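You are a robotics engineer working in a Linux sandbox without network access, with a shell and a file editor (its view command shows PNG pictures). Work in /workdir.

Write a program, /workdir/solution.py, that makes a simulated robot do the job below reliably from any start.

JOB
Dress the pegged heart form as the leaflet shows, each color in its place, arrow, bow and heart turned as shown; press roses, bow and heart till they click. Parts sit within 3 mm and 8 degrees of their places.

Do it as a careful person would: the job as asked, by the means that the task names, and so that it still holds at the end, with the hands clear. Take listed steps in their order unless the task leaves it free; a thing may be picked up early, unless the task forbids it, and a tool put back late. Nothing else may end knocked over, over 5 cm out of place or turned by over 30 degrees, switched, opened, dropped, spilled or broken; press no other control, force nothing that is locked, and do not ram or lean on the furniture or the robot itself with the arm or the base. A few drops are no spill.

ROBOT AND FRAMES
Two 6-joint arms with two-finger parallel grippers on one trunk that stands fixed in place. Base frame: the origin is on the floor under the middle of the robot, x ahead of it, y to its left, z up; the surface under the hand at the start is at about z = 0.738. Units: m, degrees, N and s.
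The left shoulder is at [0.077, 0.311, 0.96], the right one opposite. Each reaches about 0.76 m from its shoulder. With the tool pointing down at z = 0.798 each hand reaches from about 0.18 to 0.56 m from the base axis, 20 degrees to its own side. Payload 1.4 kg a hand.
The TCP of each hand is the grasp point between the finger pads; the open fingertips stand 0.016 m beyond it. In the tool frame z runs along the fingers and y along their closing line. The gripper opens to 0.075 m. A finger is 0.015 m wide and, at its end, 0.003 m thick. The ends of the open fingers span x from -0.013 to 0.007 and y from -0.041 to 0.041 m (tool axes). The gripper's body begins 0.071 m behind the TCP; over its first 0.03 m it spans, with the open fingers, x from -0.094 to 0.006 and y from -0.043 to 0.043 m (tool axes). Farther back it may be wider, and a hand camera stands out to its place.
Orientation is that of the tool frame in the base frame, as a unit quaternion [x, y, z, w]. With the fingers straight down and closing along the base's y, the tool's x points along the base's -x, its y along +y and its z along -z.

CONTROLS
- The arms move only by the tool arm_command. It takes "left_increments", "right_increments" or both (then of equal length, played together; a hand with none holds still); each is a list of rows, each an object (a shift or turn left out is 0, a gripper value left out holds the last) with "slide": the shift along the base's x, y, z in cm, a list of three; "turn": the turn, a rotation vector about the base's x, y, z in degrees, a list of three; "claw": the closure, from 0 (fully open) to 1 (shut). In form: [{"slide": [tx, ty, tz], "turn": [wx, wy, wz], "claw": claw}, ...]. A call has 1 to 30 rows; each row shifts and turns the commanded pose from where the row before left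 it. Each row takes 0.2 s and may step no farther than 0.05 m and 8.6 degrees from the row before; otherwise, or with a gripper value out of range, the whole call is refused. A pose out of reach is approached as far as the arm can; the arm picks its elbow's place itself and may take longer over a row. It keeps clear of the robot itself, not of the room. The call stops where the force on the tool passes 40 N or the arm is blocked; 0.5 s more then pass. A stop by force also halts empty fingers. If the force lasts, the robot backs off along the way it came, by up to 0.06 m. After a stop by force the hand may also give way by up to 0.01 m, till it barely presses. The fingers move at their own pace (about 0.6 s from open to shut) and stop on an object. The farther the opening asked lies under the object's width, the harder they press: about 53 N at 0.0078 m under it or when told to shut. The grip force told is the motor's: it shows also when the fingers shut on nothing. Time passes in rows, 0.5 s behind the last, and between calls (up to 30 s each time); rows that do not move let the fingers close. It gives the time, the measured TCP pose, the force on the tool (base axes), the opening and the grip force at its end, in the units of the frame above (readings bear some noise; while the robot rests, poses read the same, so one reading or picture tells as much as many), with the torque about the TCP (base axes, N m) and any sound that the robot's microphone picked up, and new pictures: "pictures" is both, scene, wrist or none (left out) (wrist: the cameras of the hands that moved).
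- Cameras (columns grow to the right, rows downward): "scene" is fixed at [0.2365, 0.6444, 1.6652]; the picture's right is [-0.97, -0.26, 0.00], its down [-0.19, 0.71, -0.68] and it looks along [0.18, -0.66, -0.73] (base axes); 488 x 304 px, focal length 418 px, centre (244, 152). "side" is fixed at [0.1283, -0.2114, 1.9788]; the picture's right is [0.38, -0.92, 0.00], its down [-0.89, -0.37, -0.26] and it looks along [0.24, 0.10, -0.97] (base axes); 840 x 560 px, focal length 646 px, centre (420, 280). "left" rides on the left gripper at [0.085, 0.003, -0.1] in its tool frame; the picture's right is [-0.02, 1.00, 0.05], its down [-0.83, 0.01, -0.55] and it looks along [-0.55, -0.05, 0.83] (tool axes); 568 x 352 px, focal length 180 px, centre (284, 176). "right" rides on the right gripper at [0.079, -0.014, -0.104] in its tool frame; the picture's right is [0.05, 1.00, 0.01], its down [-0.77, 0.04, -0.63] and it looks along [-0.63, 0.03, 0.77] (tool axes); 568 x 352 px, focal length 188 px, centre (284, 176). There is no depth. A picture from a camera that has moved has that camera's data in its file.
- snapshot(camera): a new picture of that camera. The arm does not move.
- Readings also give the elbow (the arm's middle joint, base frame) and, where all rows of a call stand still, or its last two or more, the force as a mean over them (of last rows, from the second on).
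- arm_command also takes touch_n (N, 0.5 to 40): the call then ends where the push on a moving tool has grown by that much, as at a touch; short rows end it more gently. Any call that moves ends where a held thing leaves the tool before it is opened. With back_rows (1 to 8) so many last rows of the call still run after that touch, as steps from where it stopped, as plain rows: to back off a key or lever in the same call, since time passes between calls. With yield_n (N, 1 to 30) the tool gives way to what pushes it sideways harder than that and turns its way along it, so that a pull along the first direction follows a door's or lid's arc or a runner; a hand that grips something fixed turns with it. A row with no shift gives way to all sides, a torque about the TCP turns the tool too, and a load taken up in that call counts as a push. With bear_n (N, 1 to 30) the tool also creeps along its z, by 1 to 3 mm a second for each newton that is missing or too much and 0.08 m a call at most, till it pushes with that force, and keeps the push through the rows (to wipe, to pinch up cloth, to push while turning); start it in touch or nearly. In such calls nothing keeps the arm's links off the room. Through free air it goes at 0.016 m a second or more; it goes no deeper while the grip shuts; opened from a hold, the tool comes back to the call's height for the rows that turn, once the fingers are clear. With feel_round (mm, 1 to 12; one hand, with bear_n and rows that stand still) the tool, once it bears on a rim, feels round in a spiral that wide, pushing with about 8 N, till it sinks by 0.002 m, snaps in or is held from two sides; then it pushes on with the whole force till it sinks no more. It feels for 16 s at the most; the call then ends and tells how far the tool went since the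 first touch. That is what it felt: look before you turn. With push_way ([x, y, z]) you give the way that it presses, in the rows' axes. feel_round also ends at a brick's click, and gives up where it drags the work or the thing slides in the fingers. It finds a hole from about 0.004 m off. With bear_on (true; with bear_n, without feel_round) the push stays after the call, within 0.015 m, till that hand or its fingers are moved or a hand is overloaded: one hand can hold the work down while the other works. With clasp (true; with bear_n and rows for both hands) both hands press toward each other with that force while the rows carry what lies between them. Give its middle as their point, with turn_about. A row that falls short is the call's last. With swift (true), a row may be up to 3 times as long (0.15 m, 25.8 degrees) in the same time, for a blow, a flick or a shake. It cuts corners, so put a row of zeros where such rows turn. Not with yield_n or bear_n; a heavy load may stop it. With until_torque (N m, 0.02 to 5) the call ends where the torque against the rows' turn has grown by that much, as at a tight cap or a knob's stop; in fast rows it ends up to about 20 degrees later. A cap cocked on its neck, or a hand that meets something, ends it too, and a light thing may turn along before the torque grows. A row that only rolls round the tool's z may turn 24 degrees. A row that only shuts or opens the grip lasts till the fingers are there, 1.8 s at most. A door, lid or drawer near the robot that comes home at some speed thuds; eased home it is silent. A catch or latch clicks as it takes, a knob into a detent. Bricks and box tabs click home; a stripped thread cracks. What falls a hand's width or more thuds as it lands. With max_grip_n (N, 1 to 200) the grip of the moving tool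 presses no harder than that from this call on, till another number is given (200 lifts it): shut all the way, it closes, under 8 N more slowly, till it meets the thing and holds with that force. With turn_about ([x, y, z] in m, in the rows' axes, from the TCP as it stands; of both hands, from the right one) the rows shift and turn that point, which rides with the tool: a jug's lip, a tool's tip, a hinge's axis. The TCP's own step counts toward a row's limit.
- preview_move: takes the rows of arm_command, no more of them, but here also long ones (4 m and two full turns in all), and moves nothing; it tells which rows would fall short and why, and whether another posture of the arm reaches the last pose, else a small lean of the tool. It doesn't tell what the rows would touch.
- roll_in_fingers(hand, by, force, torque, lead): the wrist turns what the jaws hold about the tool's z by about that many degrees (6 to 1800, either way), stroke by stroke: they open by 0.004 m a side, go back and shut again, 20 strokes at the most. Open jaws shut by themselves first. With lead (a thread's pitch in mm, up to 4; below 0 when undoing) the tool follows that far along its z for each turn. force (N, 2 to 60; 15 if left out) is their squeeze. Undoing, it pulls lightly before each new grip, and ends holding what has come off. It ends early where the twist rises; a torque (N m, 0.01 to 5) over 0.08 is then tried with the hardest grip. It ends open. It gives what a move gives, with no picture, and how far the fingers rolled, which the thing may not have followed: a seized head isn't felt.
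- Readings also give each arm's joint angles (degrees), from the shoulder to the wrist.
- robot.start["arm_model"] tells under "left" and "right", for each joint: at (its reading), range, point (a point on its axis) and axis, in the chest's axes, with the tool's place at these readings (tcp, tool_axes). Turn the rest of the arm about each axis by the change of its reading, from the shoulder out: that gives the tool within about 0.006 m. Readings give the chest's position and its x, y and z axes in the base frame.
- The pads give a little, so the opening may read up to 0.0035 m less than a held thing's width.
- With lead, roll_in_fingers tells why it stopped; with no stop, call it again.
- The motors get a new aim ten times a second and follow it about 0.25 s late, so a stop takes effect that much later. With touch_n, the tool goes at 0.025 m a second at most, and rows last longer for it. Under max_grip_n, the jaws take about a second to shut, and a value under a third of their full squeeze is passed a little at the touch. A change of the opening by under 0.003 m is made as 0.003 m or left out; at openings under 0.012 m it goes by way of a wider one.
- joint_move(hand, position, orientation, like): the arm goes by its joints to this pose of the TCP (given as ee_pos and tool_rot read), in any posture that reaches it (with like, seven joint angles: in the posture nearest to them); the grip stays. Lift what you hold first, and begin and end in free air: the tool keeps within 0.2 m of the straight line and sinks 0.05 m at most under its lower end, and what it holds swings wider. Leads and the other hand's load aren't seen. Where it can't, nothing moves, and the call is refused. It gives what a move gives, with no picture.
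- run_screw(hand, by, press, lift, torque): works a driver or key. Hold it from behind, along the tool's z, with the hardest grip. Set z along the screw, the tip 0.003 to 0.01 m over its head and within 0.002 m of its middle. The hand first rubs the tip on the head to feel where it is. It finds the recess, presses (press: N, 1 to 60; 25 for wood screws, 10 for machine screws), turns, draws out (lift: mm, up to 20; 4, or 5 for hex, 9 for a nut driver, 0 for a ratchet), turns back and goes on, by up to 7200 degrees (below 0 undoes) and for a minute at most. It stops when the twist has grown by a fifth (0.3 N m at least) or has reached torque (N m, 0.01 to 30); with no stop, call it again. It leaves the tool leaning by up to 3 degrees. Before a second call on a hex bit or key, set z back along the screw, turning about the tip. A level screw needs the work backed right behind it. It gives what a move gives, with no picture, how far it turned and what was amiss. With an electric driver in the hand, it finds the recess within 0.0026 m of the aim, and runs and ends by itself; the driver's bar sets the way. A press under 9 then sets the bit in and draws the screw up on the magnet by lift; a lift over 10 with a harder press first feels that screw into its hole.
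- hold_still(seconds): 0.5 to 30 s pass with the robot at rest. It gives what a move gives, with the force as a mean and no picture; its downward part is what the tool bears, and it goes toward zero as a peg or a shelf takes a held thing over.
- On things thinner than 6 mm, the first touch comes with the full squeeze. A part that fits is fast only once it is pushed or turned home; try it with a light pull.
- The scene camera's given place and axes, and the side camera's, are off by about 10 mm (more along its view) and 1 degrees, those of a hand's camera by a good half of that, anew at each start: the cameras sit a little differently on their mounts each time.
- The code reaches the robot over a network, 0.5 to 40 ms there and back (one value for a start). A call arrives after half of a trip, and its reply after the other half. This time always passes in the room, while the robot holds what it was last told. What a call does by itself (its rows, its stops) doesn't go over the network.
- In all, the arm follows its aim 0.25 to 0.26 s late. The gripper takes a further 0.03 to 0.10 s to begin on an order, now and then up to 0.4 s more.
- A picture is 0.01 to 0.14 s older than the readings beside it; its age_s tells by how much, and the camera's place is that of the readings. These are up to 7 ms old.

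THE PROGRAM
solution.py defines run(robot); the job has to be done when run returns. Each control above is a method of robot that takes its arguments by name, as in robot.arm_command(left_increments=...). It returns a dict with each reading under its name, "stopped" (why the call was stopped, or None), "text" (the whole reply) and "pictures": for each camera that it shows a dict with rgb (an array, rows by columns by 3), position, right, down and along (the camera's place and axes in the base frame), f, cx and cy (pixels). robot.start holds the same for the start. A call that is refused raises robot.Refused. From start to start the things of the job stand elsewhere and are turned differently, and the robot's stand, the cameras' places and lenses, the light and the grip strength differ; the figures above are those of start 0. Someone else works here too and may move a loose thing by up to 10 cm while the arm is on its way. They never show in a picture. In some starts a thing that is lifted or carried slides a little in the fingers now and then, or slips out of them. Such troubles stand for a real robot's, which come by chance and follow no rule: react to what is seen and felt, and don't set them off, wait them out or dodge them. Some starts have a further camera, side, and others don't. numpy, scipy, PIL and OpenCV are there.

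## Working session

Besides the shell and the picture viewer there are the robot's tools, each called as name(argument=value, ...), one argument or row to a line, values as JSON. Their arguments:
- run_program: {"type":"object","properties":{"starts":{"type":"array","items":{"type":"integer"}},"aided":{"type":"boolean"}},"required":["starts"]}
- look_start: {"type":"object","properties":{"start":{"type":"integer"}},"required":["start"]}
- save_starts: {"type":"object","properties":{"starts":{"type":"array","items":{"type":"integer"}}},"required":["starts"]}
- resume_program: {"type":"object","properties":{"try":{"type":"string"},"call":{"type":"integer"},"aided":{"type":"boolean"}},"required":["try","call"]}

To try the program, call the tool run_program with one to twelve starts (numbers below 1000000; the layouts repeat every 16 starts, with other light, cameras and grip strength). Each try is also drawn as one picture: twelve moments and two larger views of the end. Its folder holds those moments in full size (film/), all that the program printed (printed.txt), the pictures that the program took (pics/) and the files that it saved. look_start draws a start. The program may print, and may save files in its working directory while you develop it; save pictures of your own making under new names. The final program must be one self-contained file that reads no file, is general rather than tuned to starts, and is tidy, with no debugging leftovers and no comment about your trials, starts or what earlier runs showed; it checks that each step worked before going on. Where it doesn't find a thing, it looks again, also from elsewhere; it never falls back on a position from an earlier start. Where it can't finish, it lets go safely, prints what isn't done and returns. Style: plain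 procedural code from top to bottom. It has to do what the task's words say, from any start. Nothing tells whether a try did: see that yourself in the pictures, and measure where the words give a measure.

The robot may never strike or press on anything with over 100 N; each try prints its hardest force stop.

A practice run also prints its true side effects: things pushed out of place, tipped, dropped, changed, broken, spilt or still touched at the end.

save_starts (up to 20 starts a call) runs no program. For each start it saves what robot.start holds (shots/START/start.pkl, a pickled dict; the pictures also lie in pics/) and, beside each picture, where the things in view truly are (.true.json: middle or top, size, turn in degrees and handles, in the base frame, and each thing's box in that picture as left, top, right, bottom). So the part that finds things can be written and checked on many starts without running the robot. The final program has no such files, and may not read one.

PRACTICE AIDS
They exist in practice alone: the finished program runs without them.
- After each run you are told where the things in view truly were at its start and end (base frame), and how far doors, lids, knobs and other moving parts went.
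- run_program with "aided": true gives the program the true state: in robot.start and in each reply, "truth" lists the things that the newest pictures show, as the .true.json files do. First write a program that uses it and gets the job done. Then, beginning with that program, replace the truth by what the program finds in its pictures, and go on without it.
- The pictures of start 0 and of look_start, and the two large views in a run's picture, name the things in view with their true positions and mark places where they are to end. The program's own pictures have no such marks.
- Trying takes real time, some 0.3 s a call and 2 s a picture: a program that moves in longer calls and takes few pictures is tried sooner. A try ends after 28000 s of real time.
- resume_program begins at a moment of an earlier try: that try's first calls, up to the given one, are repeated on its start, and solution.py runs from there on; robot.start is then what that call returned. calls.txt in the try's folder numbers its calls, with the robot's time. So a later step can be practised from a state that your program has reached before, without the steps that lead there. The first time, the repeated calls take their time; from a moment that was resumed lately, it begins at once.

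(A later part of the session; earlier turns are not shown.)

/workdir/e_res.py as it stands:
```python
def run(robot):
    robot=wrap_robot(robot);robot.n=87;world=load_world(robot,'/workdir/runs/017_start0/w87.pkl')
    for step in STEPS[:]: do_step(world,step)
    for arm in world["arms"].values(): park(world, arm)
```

run_program(
  starts=[1,3,6,8,10,13],
  aided=true,
)

```text
start 1: the program ran to its end; ended at 7222 s after 3033 calls; force stops 1, the hardest at 40 N; side effects: rose heart on the floor; picture: runs/021_start1/film.png
truly, at the start (base frame, m): pegged heart form middle [0.487, -0.19, 0.764], turned -89.0 degrees; cupid arrow middle [0.484, -0.525, 0.759], turned 24.0 degrees; pop-on rose middle [0.54, 0.106, 0.768], turned 79.0 degrees; pop-on rose middle [0.567, 0.2, 0.768], turned -23.0 degrees; pop-on rose middle [0.474, 0.254, 0.76], turned 114.0 degrees; pop-on rose middle [0.366, 0.217, 0.768], turned -170.0 degrees; pop-on rose middle [0.344, -0.011, 0.768], turned 157.0 degrees; pop-on rose middle [0.624, 0.034, 0.768], turned -152.0 degrees; pop-on rose middle [0.441, 0.05, 0.768], turned 91.0 degrees; pop-on rose middle [0.626, 0.114, 0.768], turned -23.0 degrees; pop-on rose middle [0.663, 0.201, 0.76], turned 107.0 degrees; pop-on rose middle [0.499, 0.171, 0.768], turned 129.0 degrees; pop-on rose middle [0.426, 0.129, 0.768], turned 155.0 degrees; ribbon bow middle [0.558, -0.409, 0.757], turned -108.0 degrees; pop-on heart middle [0.362, -0.411, 0.756], turned -115.0 degrees; wreath project board middle [0.484, -0.179, 0.744], turned -88.0 degrees
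truly, at the end (base frame, m): pegged heart form middle [0.494, -0.191, 0.764], turned -89.0 degrees; cupid arrow middle [0.512, -0.212, 0.78], turned -60.0 degrees; pop-on rose middle [0.498, -0.316, 0.789], turned 8.0 degrees; pop-on rose middle [0.492, -0.065, 0.789], turned -35.0 degrees; pop-on rose middle [0.367, -0.193, 0.789], turned 66.0 degrees; pop-on rose middle [0.41, -0.235, 0.789], turned 99.0 degrees; pop-on rose middle [0.605, -0.297, 0.789], turned 125.0 degrees; pop-on rose middle [0.409, -0.15, 0.789], turned 137.0 degrees; pop-on rose middle [0.6, -0.079, 0.789], turned 73.0 degrees; pop-on rose middle [0.454, -0.276, 0.789], turned -125.0 degrees; pop-on rose middle [0.549, -0.052, 0.789], turned 112.0 degrees; pop-on rose middle [0.619, -0.134, 0.789], turned 98.0 degrees; pop-on rose middle [0.622, -0.241, 0.789], turned 152.0 degrees; ribbon bow middle [0.582, -0.19, 0.778], turned -89.0 degrees; pop-on heart middle [-0.024, -0.54, 0.022], turned -61.0 degrees
Trying again: stopped in row 8 (left hand): the force on the tool passed its limit at 40 N (the readings are from after the stop); the commanded pose is now the measured one
Trying again: the bow does not go home
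Trying again: the bow does not go home
Trying again: the heart does not go home
Trying again: the heart does not go home
Trying again: the heart does not go home
Trying again: the heart does not go home
Trying again: the heart does not go home
Trying again: the heart does not go home
Trying again: the heart does not go home
Trying again: the heart does not go home
Trying again: the heart does not go home
Trying again: the heart does not go home
Trying again: the heart does not go home
Trying again: the heart does not go home
Trying again: the heart does not go home
Trying again: the heart does not go home
Trying again: the heart does not go home
Trying again: the heart does not go home
Not done: arrow, heart

start 3: the program ran to its end; ended at 2003 s after 911 calls; force stops 0; side effects: none; picture: runs/021_start3/film.png
truly, at the start (base frame, m): pegged heart form middle [0.357, -0.09, 0.764], turned -89.0 degrees; cupid arrow middle [0.283, -0.518, 0.758], turned -34.0 degrees; pop-on rose middle [0.542, 0.273, 0.759], turned -34.0 degrees; pop-on rose middle [0.296, 0.097, 0.768], turned -109.0 degrees; pop-on rose middle [0.296, 0.262, 0.768], turned 160.0 degrees; pop-on rose middle [0.448, 0.167, 0.768], turned -53.0 degrees; pop-on rose middle [0.591, 0.115, 0.759], turned 24.0 degrees; pop-on rose middle [0.465, 0.242, 0.768], turned -117.0 degrees; pop-on rose middle [0.252, 0.171, 0.768], turned -140.0 degrees; pop-on rose middle [0.529, 0.168, 0.768], turned -142.0 degrees; pop-on rose middle [0.387, 0.153, 0.768], turned -63.0 degrees; pop-on rose middle [0.403, 0.36, 0.759], turned 5.0 degrees; pop-on rose middle [0.36, 0.102, 0.768], turned -15.0 degrees; ribbon bow middle [0.365, -0.347, 0.757], turned -123.0 degrees; pop-on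 heart middle [0.217, -0.338, 0.757], turned 79.0 degrees; wreath project board middle [0.35, -0.109, 0.745], turned -103.0 degrees
truly, at the end (base frame, m): pegged heart form middle [0.357, -0.093, 0.764], turned -89.0 degrees; cupid arrow middle [0.283, -0.519, 0.758], turned -34.0 degrees; pop-on rose middle [0.359, -0.213, 0.788], turned -92.0 degrees; pop-on rose middle [0.355, 0.028, 0.788], turned -117.0 degrees; pop-on rose middle [0.235, -0.095, 0.788], turned -2.0 degrees; pop-on rose middle [0.276, -0.135, 0.788], turned -114.0 degrees; pop-on rose middle [0.274, -0.054, 0.788], turned -77.0 degrees; pop-on rose middle [0.459, 0.013, 0.788], turned -148.0 degrees; pop-on rose middle [0.462, -0.196, 0.788], turned 165.0 degrees; pop-on rose middle [0.477, -0.039, 0.788], turned -179.0 degrees; pop-on rose middle [0.317, -0.175, 0.788], turned -87.0 degrees; pop-on rose middle [0.27, 0.066, 0.768], turned -105.0 degrees; pop-on rose middle [0.479, -0.142, 0.788], turned -17.0 degrees; ribbon bow middle [0.366, -0.347, 0.757], turned -123.0 degrees; pop-on heart middle [0.218, -0.339, 0.757], turned 79.0 degrees
Trying again: stopped in row 7 (right hand): the arm was blocked; the commanded pose is now the measured one
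Trying again: the pink rose does not go home
Trying again: no way to take the pink rose
Trying again: no way to take the pink rose
Trying again: no way to take the pink rose
Trying again: no way to take the pink rose
Trying again: no way to take the pink rose
Not done: pink rose, arrow, bow, heart

start 6: the program ran to its end; ended at 3053 s after 1472 calls; force stops 0; side effects: none; picture: runs/021_start6/film.png
truly, at the start (base frame, m): pegged heart form middle [0.503, -0.092, 0.757], turned -75.0 degrees; cupid arrow middle [0.619, -0.456, 0.752], turned 53.0 degrees; pop-on rose middle [0.467, 0.15, 0.761], turned -2.0 degrees; pop-on rose middle [0.522, 0.286, 0.761], turned -122.0 degrees; pop-on rose middle [0.504, 0.335, 0.753], turned 4.0 degrees; pop-on rose middle [0.62, 0.196, 0.753], turned 35.0 degrees; pop-on rose middle [0.377, 0.213, 0.761], turned 85.0 degrees; pop-on rose middle [0.545, 0.193, 0.761], turned -83.0 degrees; pop-on rose middle [0.279, 0.147, 0.761], turned 130.0 degrees; pop-on rose middle [0.448, 0.236, 0.761], turned -73.0 degrees; pop-on rose middle [0.549, 0.131, 0.761], turned -121.0 degrees; pop-on rose middle [0.427, 0.099, 0.761], turned 108.0 degrees; pop-on rose middle [0.252, 0.262, 0.753], turned -66.0 degrees; ribbon bow middle [0.608, -0.3, 0.75], turned -97.0 degrees; pop-on heart middle [0.406, -0.295, 0.749], turned -1.0 degrees; wreath project board middle [0.49, -0.103, 0.737], turned -77.0 degrees
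truly, at the end (base frame, m): pegged heart form middle [0.505, -0.091, 0.757], turned -75.0 degrees; cupid arrow middle [0.519, -0.115, 0.773], turned -51.0 degrees; pop-on rose middle [0.539, -0.214, 0.782], turned -38.0 degrees; pop-on rose middle [0.473, 0.032, 0.782], turned -79.0 degrees; pop-on rose middle [0.381, -0.124, 0.782], turned -56.0 degrees; pop-on rose middle [0.583, 0.044, 0.782], turned 18.0 degrees; pop-on rose middle [0.433, -0.155, 0.782], turned 22.0 degrees; pop-on rose middle [0.411, -0.072, 0.782], turned -116.0 degrees; pop-on rose middle [0.64, -0.169, 0.782], turned 62.0 degrees; pop-on rose middle [0.526, 0.059, 0.782], turned -62.0 degrees; pop-on rose middle [0.615, -0.006, 0.782], turned -146.0 degrees; pop-on rose middle [0.643, -0.11, 0.782], turned 137.0 degrees; pop-on rose middle [0.485, -0.185, 0.782], turned -155.0 degrees; ribbon bow middle [0.598, -0.341, 0.75], turned -132.0 degrees; pop-on heart middle [0.408, -0.295, 0.749], turned -1.0 degrees
Trying again: the bow does not go home
Trying again: the bow sits askew in the fingers
Trying again: the bow sits askew in the fingers
Trying again: the bow sits askew in the fingers
Trying again: the bow sits askew in the fingers
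Trying again: the bow sits askew in the fingers
Trying again: the bow sits askew in the fingers
Trying again: the bow sits askew in the fingers
Trying again: the bow sits askew in the fingers
Trying again: the bow sits askew in the fingers
Trying again: the bow sits askew in the fingers
Trying again: the bow sits askew in the fingers
Trying again: the bow sits askew in the fingers
Trying again: the bow sits askew in the fingers
Trying again: the bow sits askew in the fingers
Trying again: the bow sits askew in the fingers
Not done: bow, heart

start 8: the program ran to its end; ended at 1962 s after 1243 calls; force stops 0; side effects: none; picture: runs/021_start8/film.png
truly, at the start (base frame, m): pegged heart form middle [0.491, 0.018, 0.767], turned -46.0 degrees; cupid arrow middle [0.651, -0.314, 0.763], turned 42.0 degrees; pop-on rose middle [0.325, 0.244, 0.771], turned 23.0 degrees; pop-on rose middle [0.586, 0.499, 0.762], turned 129.0 degrees; pop-on rose middle [0.191, 0.282, 0.771], turned -170.0 degrees; pop-on rose middle [0.24, 0.217, 0.771], turned -21.0 degrees; pop-on rose middle [0.308, 0.17, 0.771], turned -161.0 degrees; pop-on rose middle [0.267, 0.12, 0.771], turned -36.0 degrees; pop-on rose middle [0.437, 0.274, 0.771], turned 74.0 degrees; pop-on rose middle [0.332, 0.32, 0.771], turned -150.0 degrees; pop-on rose middle [0.322, 0.432, 0.762], turned -146.0 degrees; pop-on rose middle [0.496, 0.413, 0.762], turned -56.0 degrees; pop-on rose middle [0.255, 0.331, 0.771], turned -20.0 degrees; ribbon bow middle [0.661, -0.145, 0.761], turned -80.0 degrees; pop-on heart middle [0.473, -0.213, 0.76], turned -28.0 degrees; wreath project board middle [0.483, 0.021, 0.748], turned -60.0 degrees
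truly, at the end (base frame, m): pegged heart form middle [0.491, 0.018, 0.767], turned -46.0 degrees; cupid arrow middle [0.652, -0.314, 0.763], turned 42.0 degrees; pop-on rose middle [0.576, -0.069, 0.792], turned -12.0 degrees; pop-on rose middle [0.409, 0.106, 0.792], turned 46.0 degrees; pop-on rose middle [0.238, 0.225, 0.771], turned -135.0 degrees; pop-on rose middle [0.375, 0.197, 0.771], turned 9.0 degrees; pop-on rose middle [0.308, 0.17, 0.771], turned -161.0 degrees; pop-on rose middle [0.267, 0.12, 0.771], turned -36.0 degrees; pop-on rose middle [0.437, 0.274, 0.771], turned 74.0 degrees; pop-on rose middle [0.332, 0.32, 0.771], turned -150.0 degrees; pop-on rose middle [0.322, 0.432, 0.762], turned -146.0 degrees; pop-on rose middle [0.496, 0.413, 0.762], turned -56.0 degrees; pop-on rose middle [0.255, 0.332, 0.771], turned -19.0 degrees; ribbon bow middle [0.661, -0.145, 0.761], turned -80.0 degrees; pop-on heart middle [0.473, -0.213, 0.76], turned -28.0 degrees
Trying again: the fingers did not close on the red rose
Trying again: the fingers did not close on the red rose
Trying again: the fingers did not close on the red rose
Trying again: the fingers did not close on the red rose
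Trying again: the fingers did not close on the red rose
Trying again: the fingers did not close on the red rose
Trying again: the fingers did not close on the red rose
Trying again: the fingers did not close on the red rose
Trying again: the fingers did not close on the red rose
Trying again: the fingers did not close on the red rose
Trying again: the fingers did not close on the red rose
Trying again: the fingers did not close on the red rose
Trying again: the fingers did not close on the red rose
Trying again: the fingers did not close on the red rose
Not done: red rose, cream rose, cream rose, cream rose, cream rose, pink rose, pink rose, pink rose, pink rose, arrow, bow, heart

start 10: the program ran to its end; ended at 1422 s after 671 calls; force stops 0; side effects: none; picture: runs/021_start10/film.png
truly, at the start (base frame, m): pegged heart form middle [0.374, -0.182, 0.758], turned -67.0 degrees; cupid arrow middle [0.349, -0.509, 0.754], turned -173.0 degrees; pop-on rose middle [0.537, 0.092, 0.753], turned 59.0 degrees; pop-on rose middle [0.52, 0.262, 0.753], turned -67.0 degrees; pop-on rose middle [0.342, 0.014, 0.762], turned 65.0 degrees; pop-on rose middle [0.456, 0.166, 0.762], turned -179.0 degrees; pop-on rose middle [0.425, 0.257, 0.753], turned 62.0 degrees; pop-on rose middle [0.301, 0.099, 0.762], turned -49.0 degrees; pop-on rose middle [0.387, 0.1, 0.762], turned -29.0 degrees; pop-on rose middle [0.182, -0.031, 0.762], turned -85.0 degrees; pop-on rose middle [0.231, 0.081, 0.762], turned -81.0 degrees; pop-on rose middle [0.285, 0.177, 0.762], turned -100.0 degrees; pop-on rose middle [0.269, 0.002, 0.762], turned 72.0 degrees; ribbon bow middle [0.441, -0.411, 0.752], turned -105.0 degrees; pop-on heart middle [0.326, -0.404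, 0.751], turned -98.0 degrees; wreath project board middle [0.355, -0.192, 0.739], turned -85.0 degrees
truly, at the end (base frame, m): pegged heart form middle [0.364, -0.176, 0.758], turned -69.0 degrees; cupid arrow middle [0.35, -0.509, 0.754], turned -173.0 degrees; pop-on rose middle [0.256, -0.218, 0.781], turned 14.0 degrees; pop-on rose middle [0.323, -0.07, 0.781], turned -161.0 degrees; pop-on rose middle [0.406, -0.282, 0.781], turned 0.0 degrees; pop-on rose middle [0.42, -0.048, 0.781], turned 155.0 degrees; pop-on rose middle [0.278, -0.168, 0.781], turned -28.0 degrees; pop-on rose middle [0.492, -0.232, 0.781], turned -57.0 degrees; pop-on rose middle [0.306, -0.24, 0.781], turned -99.0 degrees; pop-on rose middle [0.182, -0.031, 0.762], turned -85.0 degrees; pop-on rose middle [0.356, -0.262, 0.781], turned 110.0 degrees; pop-on rose middle [0.454, -0.089, 0.781], turned 153.0 degrees; pop-on rose middle [0.489, -0.179, 0.781], turned 88.0 degrees; ribbon bow middle [0.441, -0.411, 0.752], turned -105.0 degrees; pop-on heart middle [0.326, -0.404, 0.751], turned -98.0 degrees; wreath project board middle [0.355, -0.192, 0.739], turned -85.0 degrees
  return _methods._mean(a, axis=axis, dtype=dtype,
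  ret = ret.dtype.type(ret / rcount)
Trying again: no pink rose in sight
Trying again: the form is not where it was
Trying again: no pink rose in sight
Not done: pink rose, arrow, bow, heart

start 13: the program ran to its end; ended at 1191 s after 387 calls; force stops 0; side effects: none; picture: runs/021_start13/film.png
truly, at the start (base frame, m): pegged heart form middle [0.301, -0.311, 0.759], turned -119.0 degrees; cupid arrow middle [0.231, -0.739, 0.746], turned -11.0 degrees; pop-on rose middle [0.402, 0.019, 0.763], turned -25.0 degrees; pop-on rose middle [0.455, -0.153, 0.763], turned -161.0 degrees; pop-on rose middle [0.359, 0.121, 0.755], turned 106.0 degrees; pop-on rose middle [0.279, 0.038, 0.763], turned 102.0 degrees; pop-on rose middle [0.523, 0.091, 0.755], turned -87.0 degrees; pop-on rose middle [0.354, -0.13, 0.763], turned 33.0 degrees; pop-on rose middle [0.381, -0.075, 0.763], turned -85.0 degrees; pop-on rose middle [0.289, -0.095, 0.763], turned -118.0 degrees; pop-on rose middle [0.463, -0.07, 0.763], turned 53.0 degrees; pop-on rose middle [0.296, -0.025, 0.763], turned 3.0 degrees; pop-on rose middle [0.229, -0.045, 0.763], turned 2.0 degrees; ribbon bow middle [0.327, -0.554, 0.753], turned -121.0 degrees; pop-on heart middle [0.139, -0.563, 0.752], turned 116.0 degrees; wreath project board middle [0.303, -0.326, 0.74], turned -101.0 degrees
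truly, at the end (base frame, m): pegged heart form middle [0.301, -0.311, 0.759], turned -119.0 degrees; cupid arrow middle [0.231, -0.739, 0.746], turned -11.0 degrees; pop-on rose middle [0.358, -0.212, 0.782], turned -66.0 degrees; pop-on rose middle [0.246, -0.412, 0.782], turned 101.0 degrees; pop-on rose middle [0.237, -0.171, 0.763], turned -152.0 degrees; pop-on rose middle [0.279, 0.038, 0.763], turned 102.0 degrees; pop-on rose middle [0.523, 0.091, 0.755], turned -87.0 degrees; pop-on rose middle [0.355, -0.13, 0.763], turned 33.0 degrees; pop-on rose middle [0.381, -0.075, 0.763], turned -85.0 degrees; pop-on rose middle [0.289, -0.095, 0.763], turned -118.0 degrees; pop-on rose middle [0.463, -0.07, 0.763], turned 53.0 degrees; pop-on rose middle [0.296, -0.025, 0.763], turned 3.0 degrees; pop-on rose middle [0.229, -0.045, 0.763], turned 2.0 degrees; ribbon bow middle [0.327, -0.554, 0.753], turned -121.0 degrees; pop-on heart middle [0.137, -0.562, 0.752], turned 118.0 degrees; wreath project board middle [0.303, -0.326, 0.74], turned -101.0 degrees
Not done: red rose, cream rose, cream rose, cream rose, cream rose, pink rose, pink rose, pink rose, pink rose, arrow, bow, heart
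```

```bash
cd /workdir && ls runs | tail -15 && wc -l src/* && cat build.py && cat ed.py && cat res.sh
```

```text
019_start0
020_start0
020_start1
020_start2
020_start4
020_start5
020_start7
020_start8
020_start9
021_start1
021_start10
021_start13
021_start3
021_start6
021_start8
  114 src/10_base.py
   87 src/15_shapes.py
  218 src/20_arm.py
  142 src/25_space.py
  211 src/30_vision.py
  140 src/40_calib.py
  107 src/45_survey.py
  115 src/50_parts.py
  248 src/55_find.py
  199 src/60_plan.py
  177 src/70_handle.py
  122 src/80_job.py
 1880 total
import glob,sys
def source(extra=(),debug=True):
    s=''.join(open(f).read() for f in sorted(glob.glob('/workdir/src/*.py'))+list(extra))
    return s if debug else ''.join(l for l in s.splitlines(True) if not l.rstrip().endswith('#D'))
if __name__=='__main__':
    open('/workdir/lib.py','w').write(source()+'\nLOG=[]\ndef note(*a): LOG.append([round(float(x),2) if isinstance(x,(float,np.floating)) else x for x in a])\ndef shot(*a,**k): pass\n')
    if sys.argv[1:]!=['lib']: open('/workdir/solution.py','w').write(source(sys.argv[1:],bool(sys.argv[1:])).rstrip()+'\n')
import glob
def F(f): return glob.glob(f'/workdir/src/{f}*')[0] if f[0].isdigit() else '/workdir/'+f
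def sub(f,a,b,new):
    f=F(f);s=open(f).read();i=s.index(a);j=s.index(b,i+1) if b else len(s);open(f,'w').write(s[:i]+new+s[j:])
def rep(f,a,b):
    f=F(f);s=open(f).read();assert s.count(a)==1,(f,a,s.count(a));open(f,'w').write(s.replace(a,b))
# usage: res.sh WORLDFILE CALL [first:last steps]
cat > e_res.py <<X
def run(robot):
    robot=wrap_robot(robot);robot.n=$2;world=load_world(robot,'/workdir/$1')
    for step in STEPS[${3:-:}]: do_step(world,step)
    for arm in world["arms"].values(): park(world, arm)
X
python3 build.py dev.py e_res.py
```

```bash
cd /workdir && cat src/10_base.py src/15_shapes.py src/20_arm.py
```

```text
"""Dresses the pegged heart form with roses, arrow, bow and heart, as the leaflet shows.

Poses are 4 x 4 matrices in the base frame. Shapes are given in mm for a kit of nominal size;
the size of the kit at hand is measured.
"""
import itertools

import cv2
import numpy as np
from scipy.optimize import least_squares, linprog
from scipy.spatial.transform import Rotation

MM = 0.001
DEG = np.pi / 180
UP = np.array([0.0, 0.0, 1.0])
DOWN = np.diag([-1.0, 1.0, -1.0])
inv = np.linalg.inv
norm = np.linalg.norm


# ---------------------------------------------------------------- geometry

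def spin(axis, angle):
    """Rotation matrix about the x (0), y (1) or z (2) axis."""
    c, s = np.cos(angle), np.sin(angle)
    if axis == 0:
        return np.array([[1, 0, 0], [0, c, -s], [0, s, c]])
    if axis == 1:
        return np.array([[c, 0, s], [0, 1, 0], [-s, 0, c]])
    return np.array([[c, -s, 0], [s, c, 0], [0, 0, 1]])


def frame(point, rotation=np.eye(3)):
    pose = np.eye(4)
    pose[:3, :3] = rotation
    pose[:3, 3] = point
    return pose


def rotation_of(vector):
    return cv2.Rodrigues(np.array(vector, float))[0]


def vector_of(rotation):
    return Rotation.from_matrix(rotation).as_rotvec()


def twist(change):
    """Pose from a shift and a rotation vector."""
    return frame(change[:3], rotation_of(change[3:6]))


def nudged(pose, change):
    """The pose shifted along, and turned about its own origin round, the base axes."""
    return frame(pose[:3, 3] + change[:3], rotation_of(change[3:6]) @ pose[:3, :3])


def between(start, end):
    """The change that nudges one pose to another."""
    return np.r_[end[:3, 3] - start[:3, 3], vector_of(end[:3, :3] @ start[:3, :3].T)]


def raised(pose, height):
    return frame(pose[:3, 3] + height * UP, pose[:3, :3])


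def carry(pose, points):
    return np.asarray(points) @ pose[:3, :3].T + pose[:3, 3]


def heading(pose):
    return np.arctan2(pose[1, 0], pose[0, 0])


def lean(pose):
    return np.arccos(np.clip(pose[2, 2], -1, 1))


def wrap(angle):
    return (angle + np.pi) % (2 * np.pi) - np.pi


def unit(vectors):
    return vectors / (norm(vectors, axis=-1, keepdims=True) + 1e-12)


def jacobian(function, x, step=1e-5):
    value = function(x)
    return value, np.array([(function(x + step * e) - value) / step for e in np.eye(len(x))]).T


def circle(radius, centre=(0, 0), count=24):
    angles = np.arange(count) * 2 * np.pi / count
    return np.c_[np.cos(angles), np.sin(angles)] * radius + centre


def layers(outline, *heights):
    """Copies of a flat outline at the given heights."""
    return np.vstack([np.c_[outline, np.full(len(outline), float(z))] for z in heights])


def depth_in(outline, point):
    """How far a point lies inside an outline, seen from above."""
    return cv2.pointPolygonTest(outline, (float(point[0]), float(point[1])), True)


def box(xs, ys, zs):
    return np.array(list(itertools.product(xs, ys, zs)), float)


def turned(*profile):
    """Corners of a round body, from its radii and their heights."""
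    return np.vstack([layers(circle(radius), height) for radius, height in profile])


# ---------------------------------------------------------------- the kit

# The form's frame lies in its top face, with y from the tip to the lobes. Leaves (x, y, slant) and pegs
# run anticlockwise from the tip.
RIGHT_LEAVES = np.array([[20.1, -100.6, -31.3], [60.3, -60.4, -59.2], [99.9, -19.5, -29.6], [125.2, 28.2, -26.5],
                         [117.4, 79.4, 43.6], [77.2, 112.1, 58.0], [25.5, 109.5, -52.4]])
LEAVES = np.vstack([RIGHT_LEAVES, RIGHT_LEAVES[::-1] * [-1, 1, -1]])
RIGHT_PEGS = np.array([[0, -120.6], [40.2, -80.4], [80.4, -40.2], [119.3, 1.1], [131.2, 55.3], [103.6, 103.5],
                       [50.8, 120.8], [0, 98.4]])
PEGS = np.vstack([RIGHT_PEGS, RIGHT_PEGS[6:0:-1] * [-1, 1]])
PEG_RADIUS, PEG_TOP, FORM_HEIGHT = 2.5, 9.2, 20
LOBE_CENTRE, LOBE_RADIUS, HALF_BAND = np.array([54.9, 43.4]), 77.1, 22.0


def band_line(offset, sweep=115, length=0.98):
    """Points and outward normals along the form's band, that far outside its middle line."""
    angles = np.linspace(-45, sweep, 16) * DEG
    normals = np.c_[np.cos(angles), np.sin(angles)]
    points = LOBE_CENTRE + normals * (LOBE_RADIUS + offset)
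    run = np.linspace(0.05, length, 14)[:, None] * (LOBE_CENTRE[0] + LOBE_RADIUS * normals[0, 0])
    points, normals = np.vstack([points, points[0] - run]), np.vstack([normals, normals[0] + 0 * run])
    return np.vstack([points, points * [-1, 1]]), np.vstack([normals, normals * [-1, 1]])


def form_edges():
    """The edges in the form's top face: for each kind its map's name, points and outward normals."""
    t = np.linspace(-0.75, 0.75, 6)
    points, normals = [], []
    for (x, y, slant), side in itertools.product(LEAVES, (1, -1)):
        turn = spin(2, slant * DEG)[:2, :2]
        points.append(np.c_[16.5 * t, side * 7 * (1 - t * t)] @ turn.T + [x, y])
        normals.append(unit(np.c_[14 * t / 16.5, side + 0 * t]) @ turn.T)
    outer, inner = band_line(HALF_BAND), band_line(-HALF_BAND, 125, 0.85)
    return [("green", layers(np.vstack(points), 0), layers(np.vstack(normals), 0)),
            ("warm", layers(np.vstack([outer[0], inner[0]]), 0), layers(np.vstack([outer[1], -inner[1]]), 0))]


FORM_EDGES = form_edges()

# A part's frame lies in its bottom face, at its hole; the arrow's lies under its peg, with x toward the head.
# Its shape is a list of convex pieces, each with the name of the map in which it stands out.
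HEART_LOBE = np.array([[6, -15.3], [21.9, 0.3], [24.8, 6.4], [25.5, 9.7], [25.2, 13.1], [24, 16.3], [22, 19.2],
                       [19.2, 21.4], [16, 22.7], [12.5, 22.9], [9.2, 22.1], [6.2, 20.5], [3.8, 18.4], [2, 15.8],
                       [0, 9.7], [0, -15.3]])
BOW_LOOP = np.array([[9.9, 5.3], [28.3, 6.6], [32.6, 2.7], [34.4, -11.7], [29.2, -18.2], [7.8, -4.8]])
BOW_TAIL = np.array([[9.1, -7.5], [25.1, -39.9], [16.7, -36.5], [13.2, -44.5], [2.1, -11.4]])
FEATHER = np.array([[-156.4, 0], [-168.3, 19.4], [-139.7, 19.4], [-127.8, 8.2], [-127.8, 0]])
SHAFT = np.linspace(-127.8, 132.2, 9)
ARROW_TOP, ARROW_HOLES = 11.7, np.array([[116.0, 0], [-116.0, 0]])
BLOOM_WIDTH, BLOOM_HEIGHT = 44, 27
MIDDLES = {"rose": BLOOM_HEIGHT, "heart": 7.5, "bow": 9}
ROSE_TILTS = {0: 0.0, 30: 0.25, 62: 0.15, 105: 0.25, 148: 0.15, 180: 0.15}    # how a rose may lie, and how unlikely that is
SHAPES = {
    "rose": [("dark green", turned((11.5, 0), (11.5, 14.1))),
             ("pale", turned((11.5, 14.1), (22.5, 27), (17.6, 33), (7, 38)))],
    "heart": [("red", layers(outline, 0, 15))
              for outline in (HEART_LOBE, HEART_LOBE * [-1, 1], [[6, -15.3], [-6, -15.3], [0, -22.9], [0, 0]])],
    "bow": [("teal", turned((8.6, 0), (10.5, 12), (9.9, 17), (7, 21.5)))]
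    + [("teal", layers(BOW_LOOP * [side, 1], 0.4, 16.8)) for side in (1, -1)]
    + [("teal", layers(BOW_TAIL[corners] * [side, 1], 1.8, 2.6))
       for side in (1, -1) for corners in ([0, 1, 2, 4], [0, 2, 3, 4])],
    "arrow": [("pale", layers([[a, 8.2], [b, 8.2], [a, -8.2], [b, -8.2]], ARROW_TOP)) for a, b in zip(SHAFT, SHAFT[1:])]
    + [("pale", layers(outline, ARROW_TOP))
       for outline in (FEATHER, FEATHER * [1, -1], [[132.2, 20.2], [132.2, -20.2], [168.2, 0]])]
    + [("dark", layers(circle(2.8, hole), ARROW_TOP + 0.01)) for hole in ARROW_HOLES]}
MATERIALS = {"red rose": "red", "pink rose": "pale", "cream rose": "pale", "heart": "red", "bow": "teal", "arrow": "pale"}

# The room that a part takes, as round-ended bars: the two ends, the radius, bottom and top.
BULK = {"rose": [((0, 0), (0, 0), 12, 0, 38), ((0, 0), (0, 0), 18, 16, 36), ((0, 0), (0, 0), 22.5, 22, 33)],
        "heart": [((-12, 10), (12, 10), 13.5, 0, 15), ((0, -11), (0, 0), 12, 0, 15)],
        "bow": [((-22, -5), (22, -5), 13, 0, 17), ((0, 0), (0, 0), 10.5, 0, 22), ((-13, -32), (13, -32), 12, 0, 2.5)],
        "arrow": [((-160, 0), (160, 0), 8.2, 0, 12), ((-152, 0), (-143, 0), 22, 0, 12), ((142, 0), (142, 0), 21, 0, 12),
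                  ((0, 0), (0, 0), 2.5, 0, 21)],
        "form": [(a, b, HALF_BAND, -FORM_HEIGHT, 0) for a, b in zip(PEGS, np.roll(PEGS, 1, 0))]
        + [(peg, peg, PEG_RADIUS, 0, PEG_TOP) for peg in PEGS]}

TABLE_HEIGHT, BOARD_THICKNESS = 0.738, 8.7 * MM    # the first is only a guess to begin the measuring with
LEAFLET_WIDTH, LEAFLET_HEIGHT, LEAFLET_LEAN = 0.4, 0.3, 25 * DEG

# The leaflet's steps: which part goes where in the form's frame (x, y, z in mm, turn).
ARROW_RUN, ARROW_MIDDLE = PEGS[4] - PEGS[12], (PEGS[4] + PEGS[12]) / 2
STEPS = [(colour + " rose", (*PEGS[peg], 0, 0))
         for colour, pegs in (("red", (3, 11, 0)), ("cream", (5, 9, 1, 13)), ("pink", (6, 8, 2, 10))) for peg in pegs]
STEPS += [("arrow", (*ARROW_MIDDLE, 0, np.arctan2(ARROW_RUN[1], ARROW_RUN[0]))), ("bow", (*PEGS[7], 0, 0)),
          ("heart", (*ARROW_MIDDLE, ARROW_TOP, 0))]


# ---------------------------------------------------------------- arms

LINKS = np.array([[0, 0, 0], [20, 0, 0], [0, 0, 264], [245, 0, 60], [0, 0, -74], [0, 0, 0]]) * MM
AXES = (2, 1, 1, 1, 0, 2)
WRIST_TO_TCP = np.array([44, 0, 166.3]) * MM
LOWEST = np.array([-140, -88, -72, -178, -88, -118]) * DEG
HIGHEST = np.array([140, 118, 85, -2, 88, 118]) * DEG
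FRICTION = np.array([0.35, 0.58, 1.1, 0.8, 0.6, 0.6]) * DEG        # by how much a joint trails its aim
BACKLASH = np.array([0.17, 0.09, 0.03, 0.05, 0.12, 0.07]) * DEG    # by how much a link trails its motor
FLEX = np.array([0, 0.06, 0.15, 0.3, 0.17, 0]) * DEG               # per N m of the arm's own weight
STIFFNESS = np.array([80, 80, 80, 10, 10, 10])                     # N m for each radian off the aim
OPENING = 75 * MM
PLATE_FRONT = 0.16                                                 # of the plate on which the arms stand


def chain(arm, joints):
    """Tool pose, joint places and joint axes of the ideal arm."""
    point, rotation, places, axes = arm["base"], np.eye(3), [], []
    for link, axis, angle in zip(LINKS, AXES, joints):
        point = point + rotation @ link
        rotation = rotation @ spin(axis, angle)
        places.append(point)
        axes.append(rotation[:, axis])
    rotation = rotation @ DOWN
    return frame(point + rotation @ WRIST_TO_TCP, rotation), np.array(places), np.array(axes)


def stance_of(arm, pose):
    """A tool pose as the arm's swing, the wrist's reach and height, and its pitch, yaw and roll."""
    wrist = pose[:3, 3] - pose[:3, :3] @ WRIST_TO_TCP - arm["base"]
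    swing = np.arctan2(wrist[1], wrist[0])
    m = spin(2, -swing) @ pose[:3, :3] @ DOWN
    pitch = np.arctan2(m[0, 2], m[2, 2])
    reach = np.hypot(wrist[0], wrist[1]) - LINKS[1, 0] - LINKS[4, 2] * np.sin(pitch)
    height = wrist[2] - LINKS[4, 2] * np.cos(pitch)
    return np.array([swing, reach, height, pitch, -np.arcsin(np.clip(m[1, 2], -1, 1)), np.arctan2(m[1, 0], m[1, 1])])


def joints_of(stance):
    """Joint angles of a stance; out of reach, those of the arm stretched toward it."""
    swing, reach, height, pitch, yaw, roll = stance
    upper, fore = LINKS[2, 2], np.hypot(LINKS[3, 0], LINKS[3, 2])
    bend = np.arccos(np.clip((reach ** 2 + height ** 2 - upper ** 2 - fore ** 2) / (2 * upper * fore), -1, 1))
    shoulder = np.arctan2(reach, height) - np.arctan2(fore * np.sin(bend), upper + fore * np.cos(bend))
    elbow = bend - np.arctan2(LINKS[3, 0], LINKS[3, 2])
    return np.array([swing, shoulder, elbow, pitch - shoulder - elbow, yaw, roll])


def joint_room(joints):
    """How far the joint nearest to an end of its range is from it."""
    return min((joints - LOWEST).min(), (HIGHEST - joints).min())


def weight_torques(arm, joints):
    pose, places, axes = chain(arm, joints)
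    middles = np.vstack([(places[1:4] + places[2:5]) / 2, places[4] + 0.055 * pose[:3, 2]])
    borne = np.array([1.3, 1.0, 0.45, 1.0]) * 9.8 * (np.arange(6)[:, None] <= np.array([1, 2, 3, 5]))
    lever = borne @ middles - borne.sum(1)[:, None] * places
    return axes[:, 1] * lever[:, 0] - axes[:, 0] * lever[:, 1]


def friction(arm, joints):
    """By how much the joints trail their aims; the shoulder does so the more, the more it bears."""
    return FRICTION + np.eye(6)[1] * 0.085 * DEG * np.abs(weight_torques(arm, joints))


def joint_errors(arm, joints, slack, errors):
    return errors[:6] + (FLEX + np.r_[0, errors[9:13], 0]) * weight_torques(arm, joints) - BACKLASH * slack


def true_pose(arm, joints, slack=0.0, errors=None):
    """Where the tool truly is at these readings, by the arm's measured errors."""
    errors = arm["errors"] if errors is None else errors
    pose = chain(arm, joints + joint_errors(arm, joints, slack, errors))[0]
    pose[:3, 3] += errors[6:9]
    return pose


def readings_for(arm, pose):
    """The joint readings at which the tool truly has this pose."""
    joints = joints_of(stance_of(arm, frame(pose[:3, 3] - arm["errors"][6:9], pose[:3, :3])))
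    return joints - joint_errors(arm, joints, 0.0, arm["errors"])


def motion_matrix(arm, joints, point):
    """Shift of a point that rides with the tool, and the tool's turn, for a turn of each joint."""
    _, places, axes = chain(arm, joints)
    return np.vstack([np.cross(axes, point - places).T, axes.T])


def take_readings(arm, reply):
    name = arm["name"]
    signs = [-1, 1, 1, 1, 1, 1] if name == "left" else [1, 1, 1, 1, -1, -1]
    joints = (np.delete(reply[name + "_joint angles"], 2) - [0, 0, 90, 90, 90, 0]) * DEG * signs
    read = frame(reply[name + "_ee_pos"], Rotation.from_quat(reply[name + "_tool_rot"]).as_matrix())
    chest = frame(reply["chest position"], Rotation.from_matrix(np.transpose(reply["chest axes"])).as_matrix())
    read = frame(arm["chest"]) @ inv(chest) @ read
    pose = chain(arm, joints)[0]
    weights = np.repeat([5.0, 0.5], 3)
    system = np.vstack([weights[:, None] * motion_matrix(arm, joints, pose[:3, 3]), np.eye(6)])
    joints = joints + np.linalg.lstsq(system, np.r_[weights * between(pose, read), np.zeros(6)], rcond=None)[0]
    arm["slack"] = np.clip(arm["slack"] + (joints - arm.get("joints", joints)) / BACKLASH, -1, 1)
    arm.update(joints=joints, angles=list(reply[name + "_joint angles"]), width=reply[name + "_gripper_width"])
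    arm["force"] = np.array(reply[name + "_ft_force"])  #D
    arm["pose"] = true_pose(arm, joints, arm["slack"])
    if arm["load"]:
        arm["load"]["pose"] = arm["pose"] @ arm["grip"]
    arm["picture"] = reply.get("pictures", {}).get(name)
    arm["clicks"] += "snap" in reply["text"] or "click" in reply["text"]


def new_arm(robot, name):
    start = robot.start
    foot = start["arm_model"][name]["point"][0]
    arm = dict(robot=robot, name=name, side=1 if name == "left" else -1, errors=np.zeros(13), slack=np.zeros(6),
               base=np.array(start["chest position"]) + [foot[0], foot[1], 0], chest=start["chest position"],
               clicks=0, load=None, balance=np.ones(3, np.float32))
    take_readings(arm, start)
    picture = arm["picture"]
    axes = Rotation.from_matrix(np.array([picture["right"], picture["down"], picture["along"]]).T).as_matrix()
    arm["mount"] = inv(chain(arm, arm["joints"])[0]) @ frame(picture["position"], axes)
    arm["aim"] = arm["joints"].copy()
    return arm


def rows_for(arm, aims):
    """Rows that take the commanded pose through these joint aims, each with the aim at its end."""
    rows, last = [], arm["aim"]
    for aim in aims:
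        for count in itertools.count(2):
            stages = np.linspace(last, aim, count)
            steps = [between(chain(arm, a)[0], chain(arm, b)[0]) for a, b in zip(stages, stages[1:])]
            if all(norm(step[:3]) < 0.048 and norm(step[3:]) < 8.4 * DEG for step in steps):
                break
        rows += [(dict(slide=(step[:3] * 100).tolist(), turn=(step[3:] / DEG).tolist()), stage)
                 for step, stage in zip(steps, stages[1:])]
        last = aim
    return rows


def play(arm, rows, **options):
    reply = arm["robot"].arm_command(**{arm["name"] + "_increments": rows}, **options)
    take_readings(arm, reply)
    return reply


def reset_aim(arm):
    """Sets the commanded pose to the present one, so that it is known exactly."""
    arm["aim"] = np.clip(arm["joints"], LOWEST + 0.3 * DEG, HIGHEST - 0.3 * DEG)
    pose = chain(arm, arm["aim"])[0]
    try:
        take_readings(arm, arm["robot"].joint_move(hand=arm["name"], position=pose[:3, 3].tolist(), like=arm["angles"],
                                                   orientation=Rotation.from_matrix(pose[:3, :3]).as_quat().tolist()))
    except arm["robot"].Refused:
        arm["aim"] = arm["joints"].copy()


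def command(arm, aims, width=None, picture=False):
    """Plays joint aims, a row apart. A stop of the robot is raised."""
    aims = [np.clip(aim, LOWEST + 0.3 * DEG, HIGHEST - 0.3 * DEG) for aim in aims]
    while aims:
        rows, aims = map(list, zip(*rows_for(arm, aims)))
        if width is not None:
            rows[0]["claw"] = float(np.clip(1 - width / OPENING, 0, 1))
        reply = play(arm, rows[:30], pictures="wrist" if picture and len(rows) <= 30 else "none")
        arm["aim"], aims = aims[:30][-1], aims[30:]
        if reply["stopped"] or "out of reach" in reply["text"]:
            reset_aim(arm)
        if reply["stopped"]:
            raise RuntimeError(reply["stopped"])


def stay(arm, rows=1, **options):
    command(arm, [arm["aim"]] * rows, **options)


def follow(arm, path, rest=1, **options):
    """Goes through joint readings, aiming each joint ahead by what its friction holds back, and ends without strain."""
    aims, last, lead = [], arm["joints"], np.zeros(6)
    for joints in path:
        lead = np.where(np.abs(joints - last) > 0.05 * DEG, friction(arm, joints) * np.sign(joints - last), 0.8 * lead)
        aims.append(joints + lead)
        last = joints
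    command(arm, aims + aims[-1:] * rest + [last], **options)


def glide(arm, goal, step=0.012, **options):
    """Takes the tool along a straight line."""
    start = arm["pose"]
    change = between(start, goal)
    count = int(max(norm(change[:3]) / step, norm(change[3:]) / (5 * DEG))) + 1
    follow(arm, [readings_for(arm, nudged(start, change * (i + 1) / count)) for i in range(count)], **options)


def shift_joints(arm, change, **options):
    """Turns some joints a little, while friction holds the others."""
    aim = arm["aim"] + change
    command(arm, [aim + np.sign(change) * friction(arm, aim)] * 3 + [aim], **options)


def steer(arm, grip, goal, lever, tolerance, above=0.0):
    """Brings a frame that rides with the tool to a goal, by the shoulder and the wrist, whose joints move finely.

    The heading counts as at the end of the lever. Told to stay above the goal, it stops where the shoulder alone can
    let the frame down on it."""
    weights = np.array([1, 1, 1, 0, 0, lever])
    tolerances = np.r_[1, max(tolerance, above / 2), 1, [tolerance] * 3]
    for _ in range(8):
        pose = arm["pose"] @ grip
        effect = weights[:, None] * motion_matrix(arm, arm["joints"], pose[:3, 3]) * [0, 1, 0, 1, 1, lever > 0]
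        change = np.linalg.lstsq(effect, weights * between(pose, goal), rcond=1e-6)[0]
        change[1] += above / effect[2, 1]
        misses = np.abs(change) * norm(effect, axis=0) / tolerances
        if misses.max() < 1:
            break
        shift_joints(arm, np.clip(0.8 * change * (misses > 0.7), -4 * DEG, 4 * DEG))
    note("steered", _, misses)  #D
```

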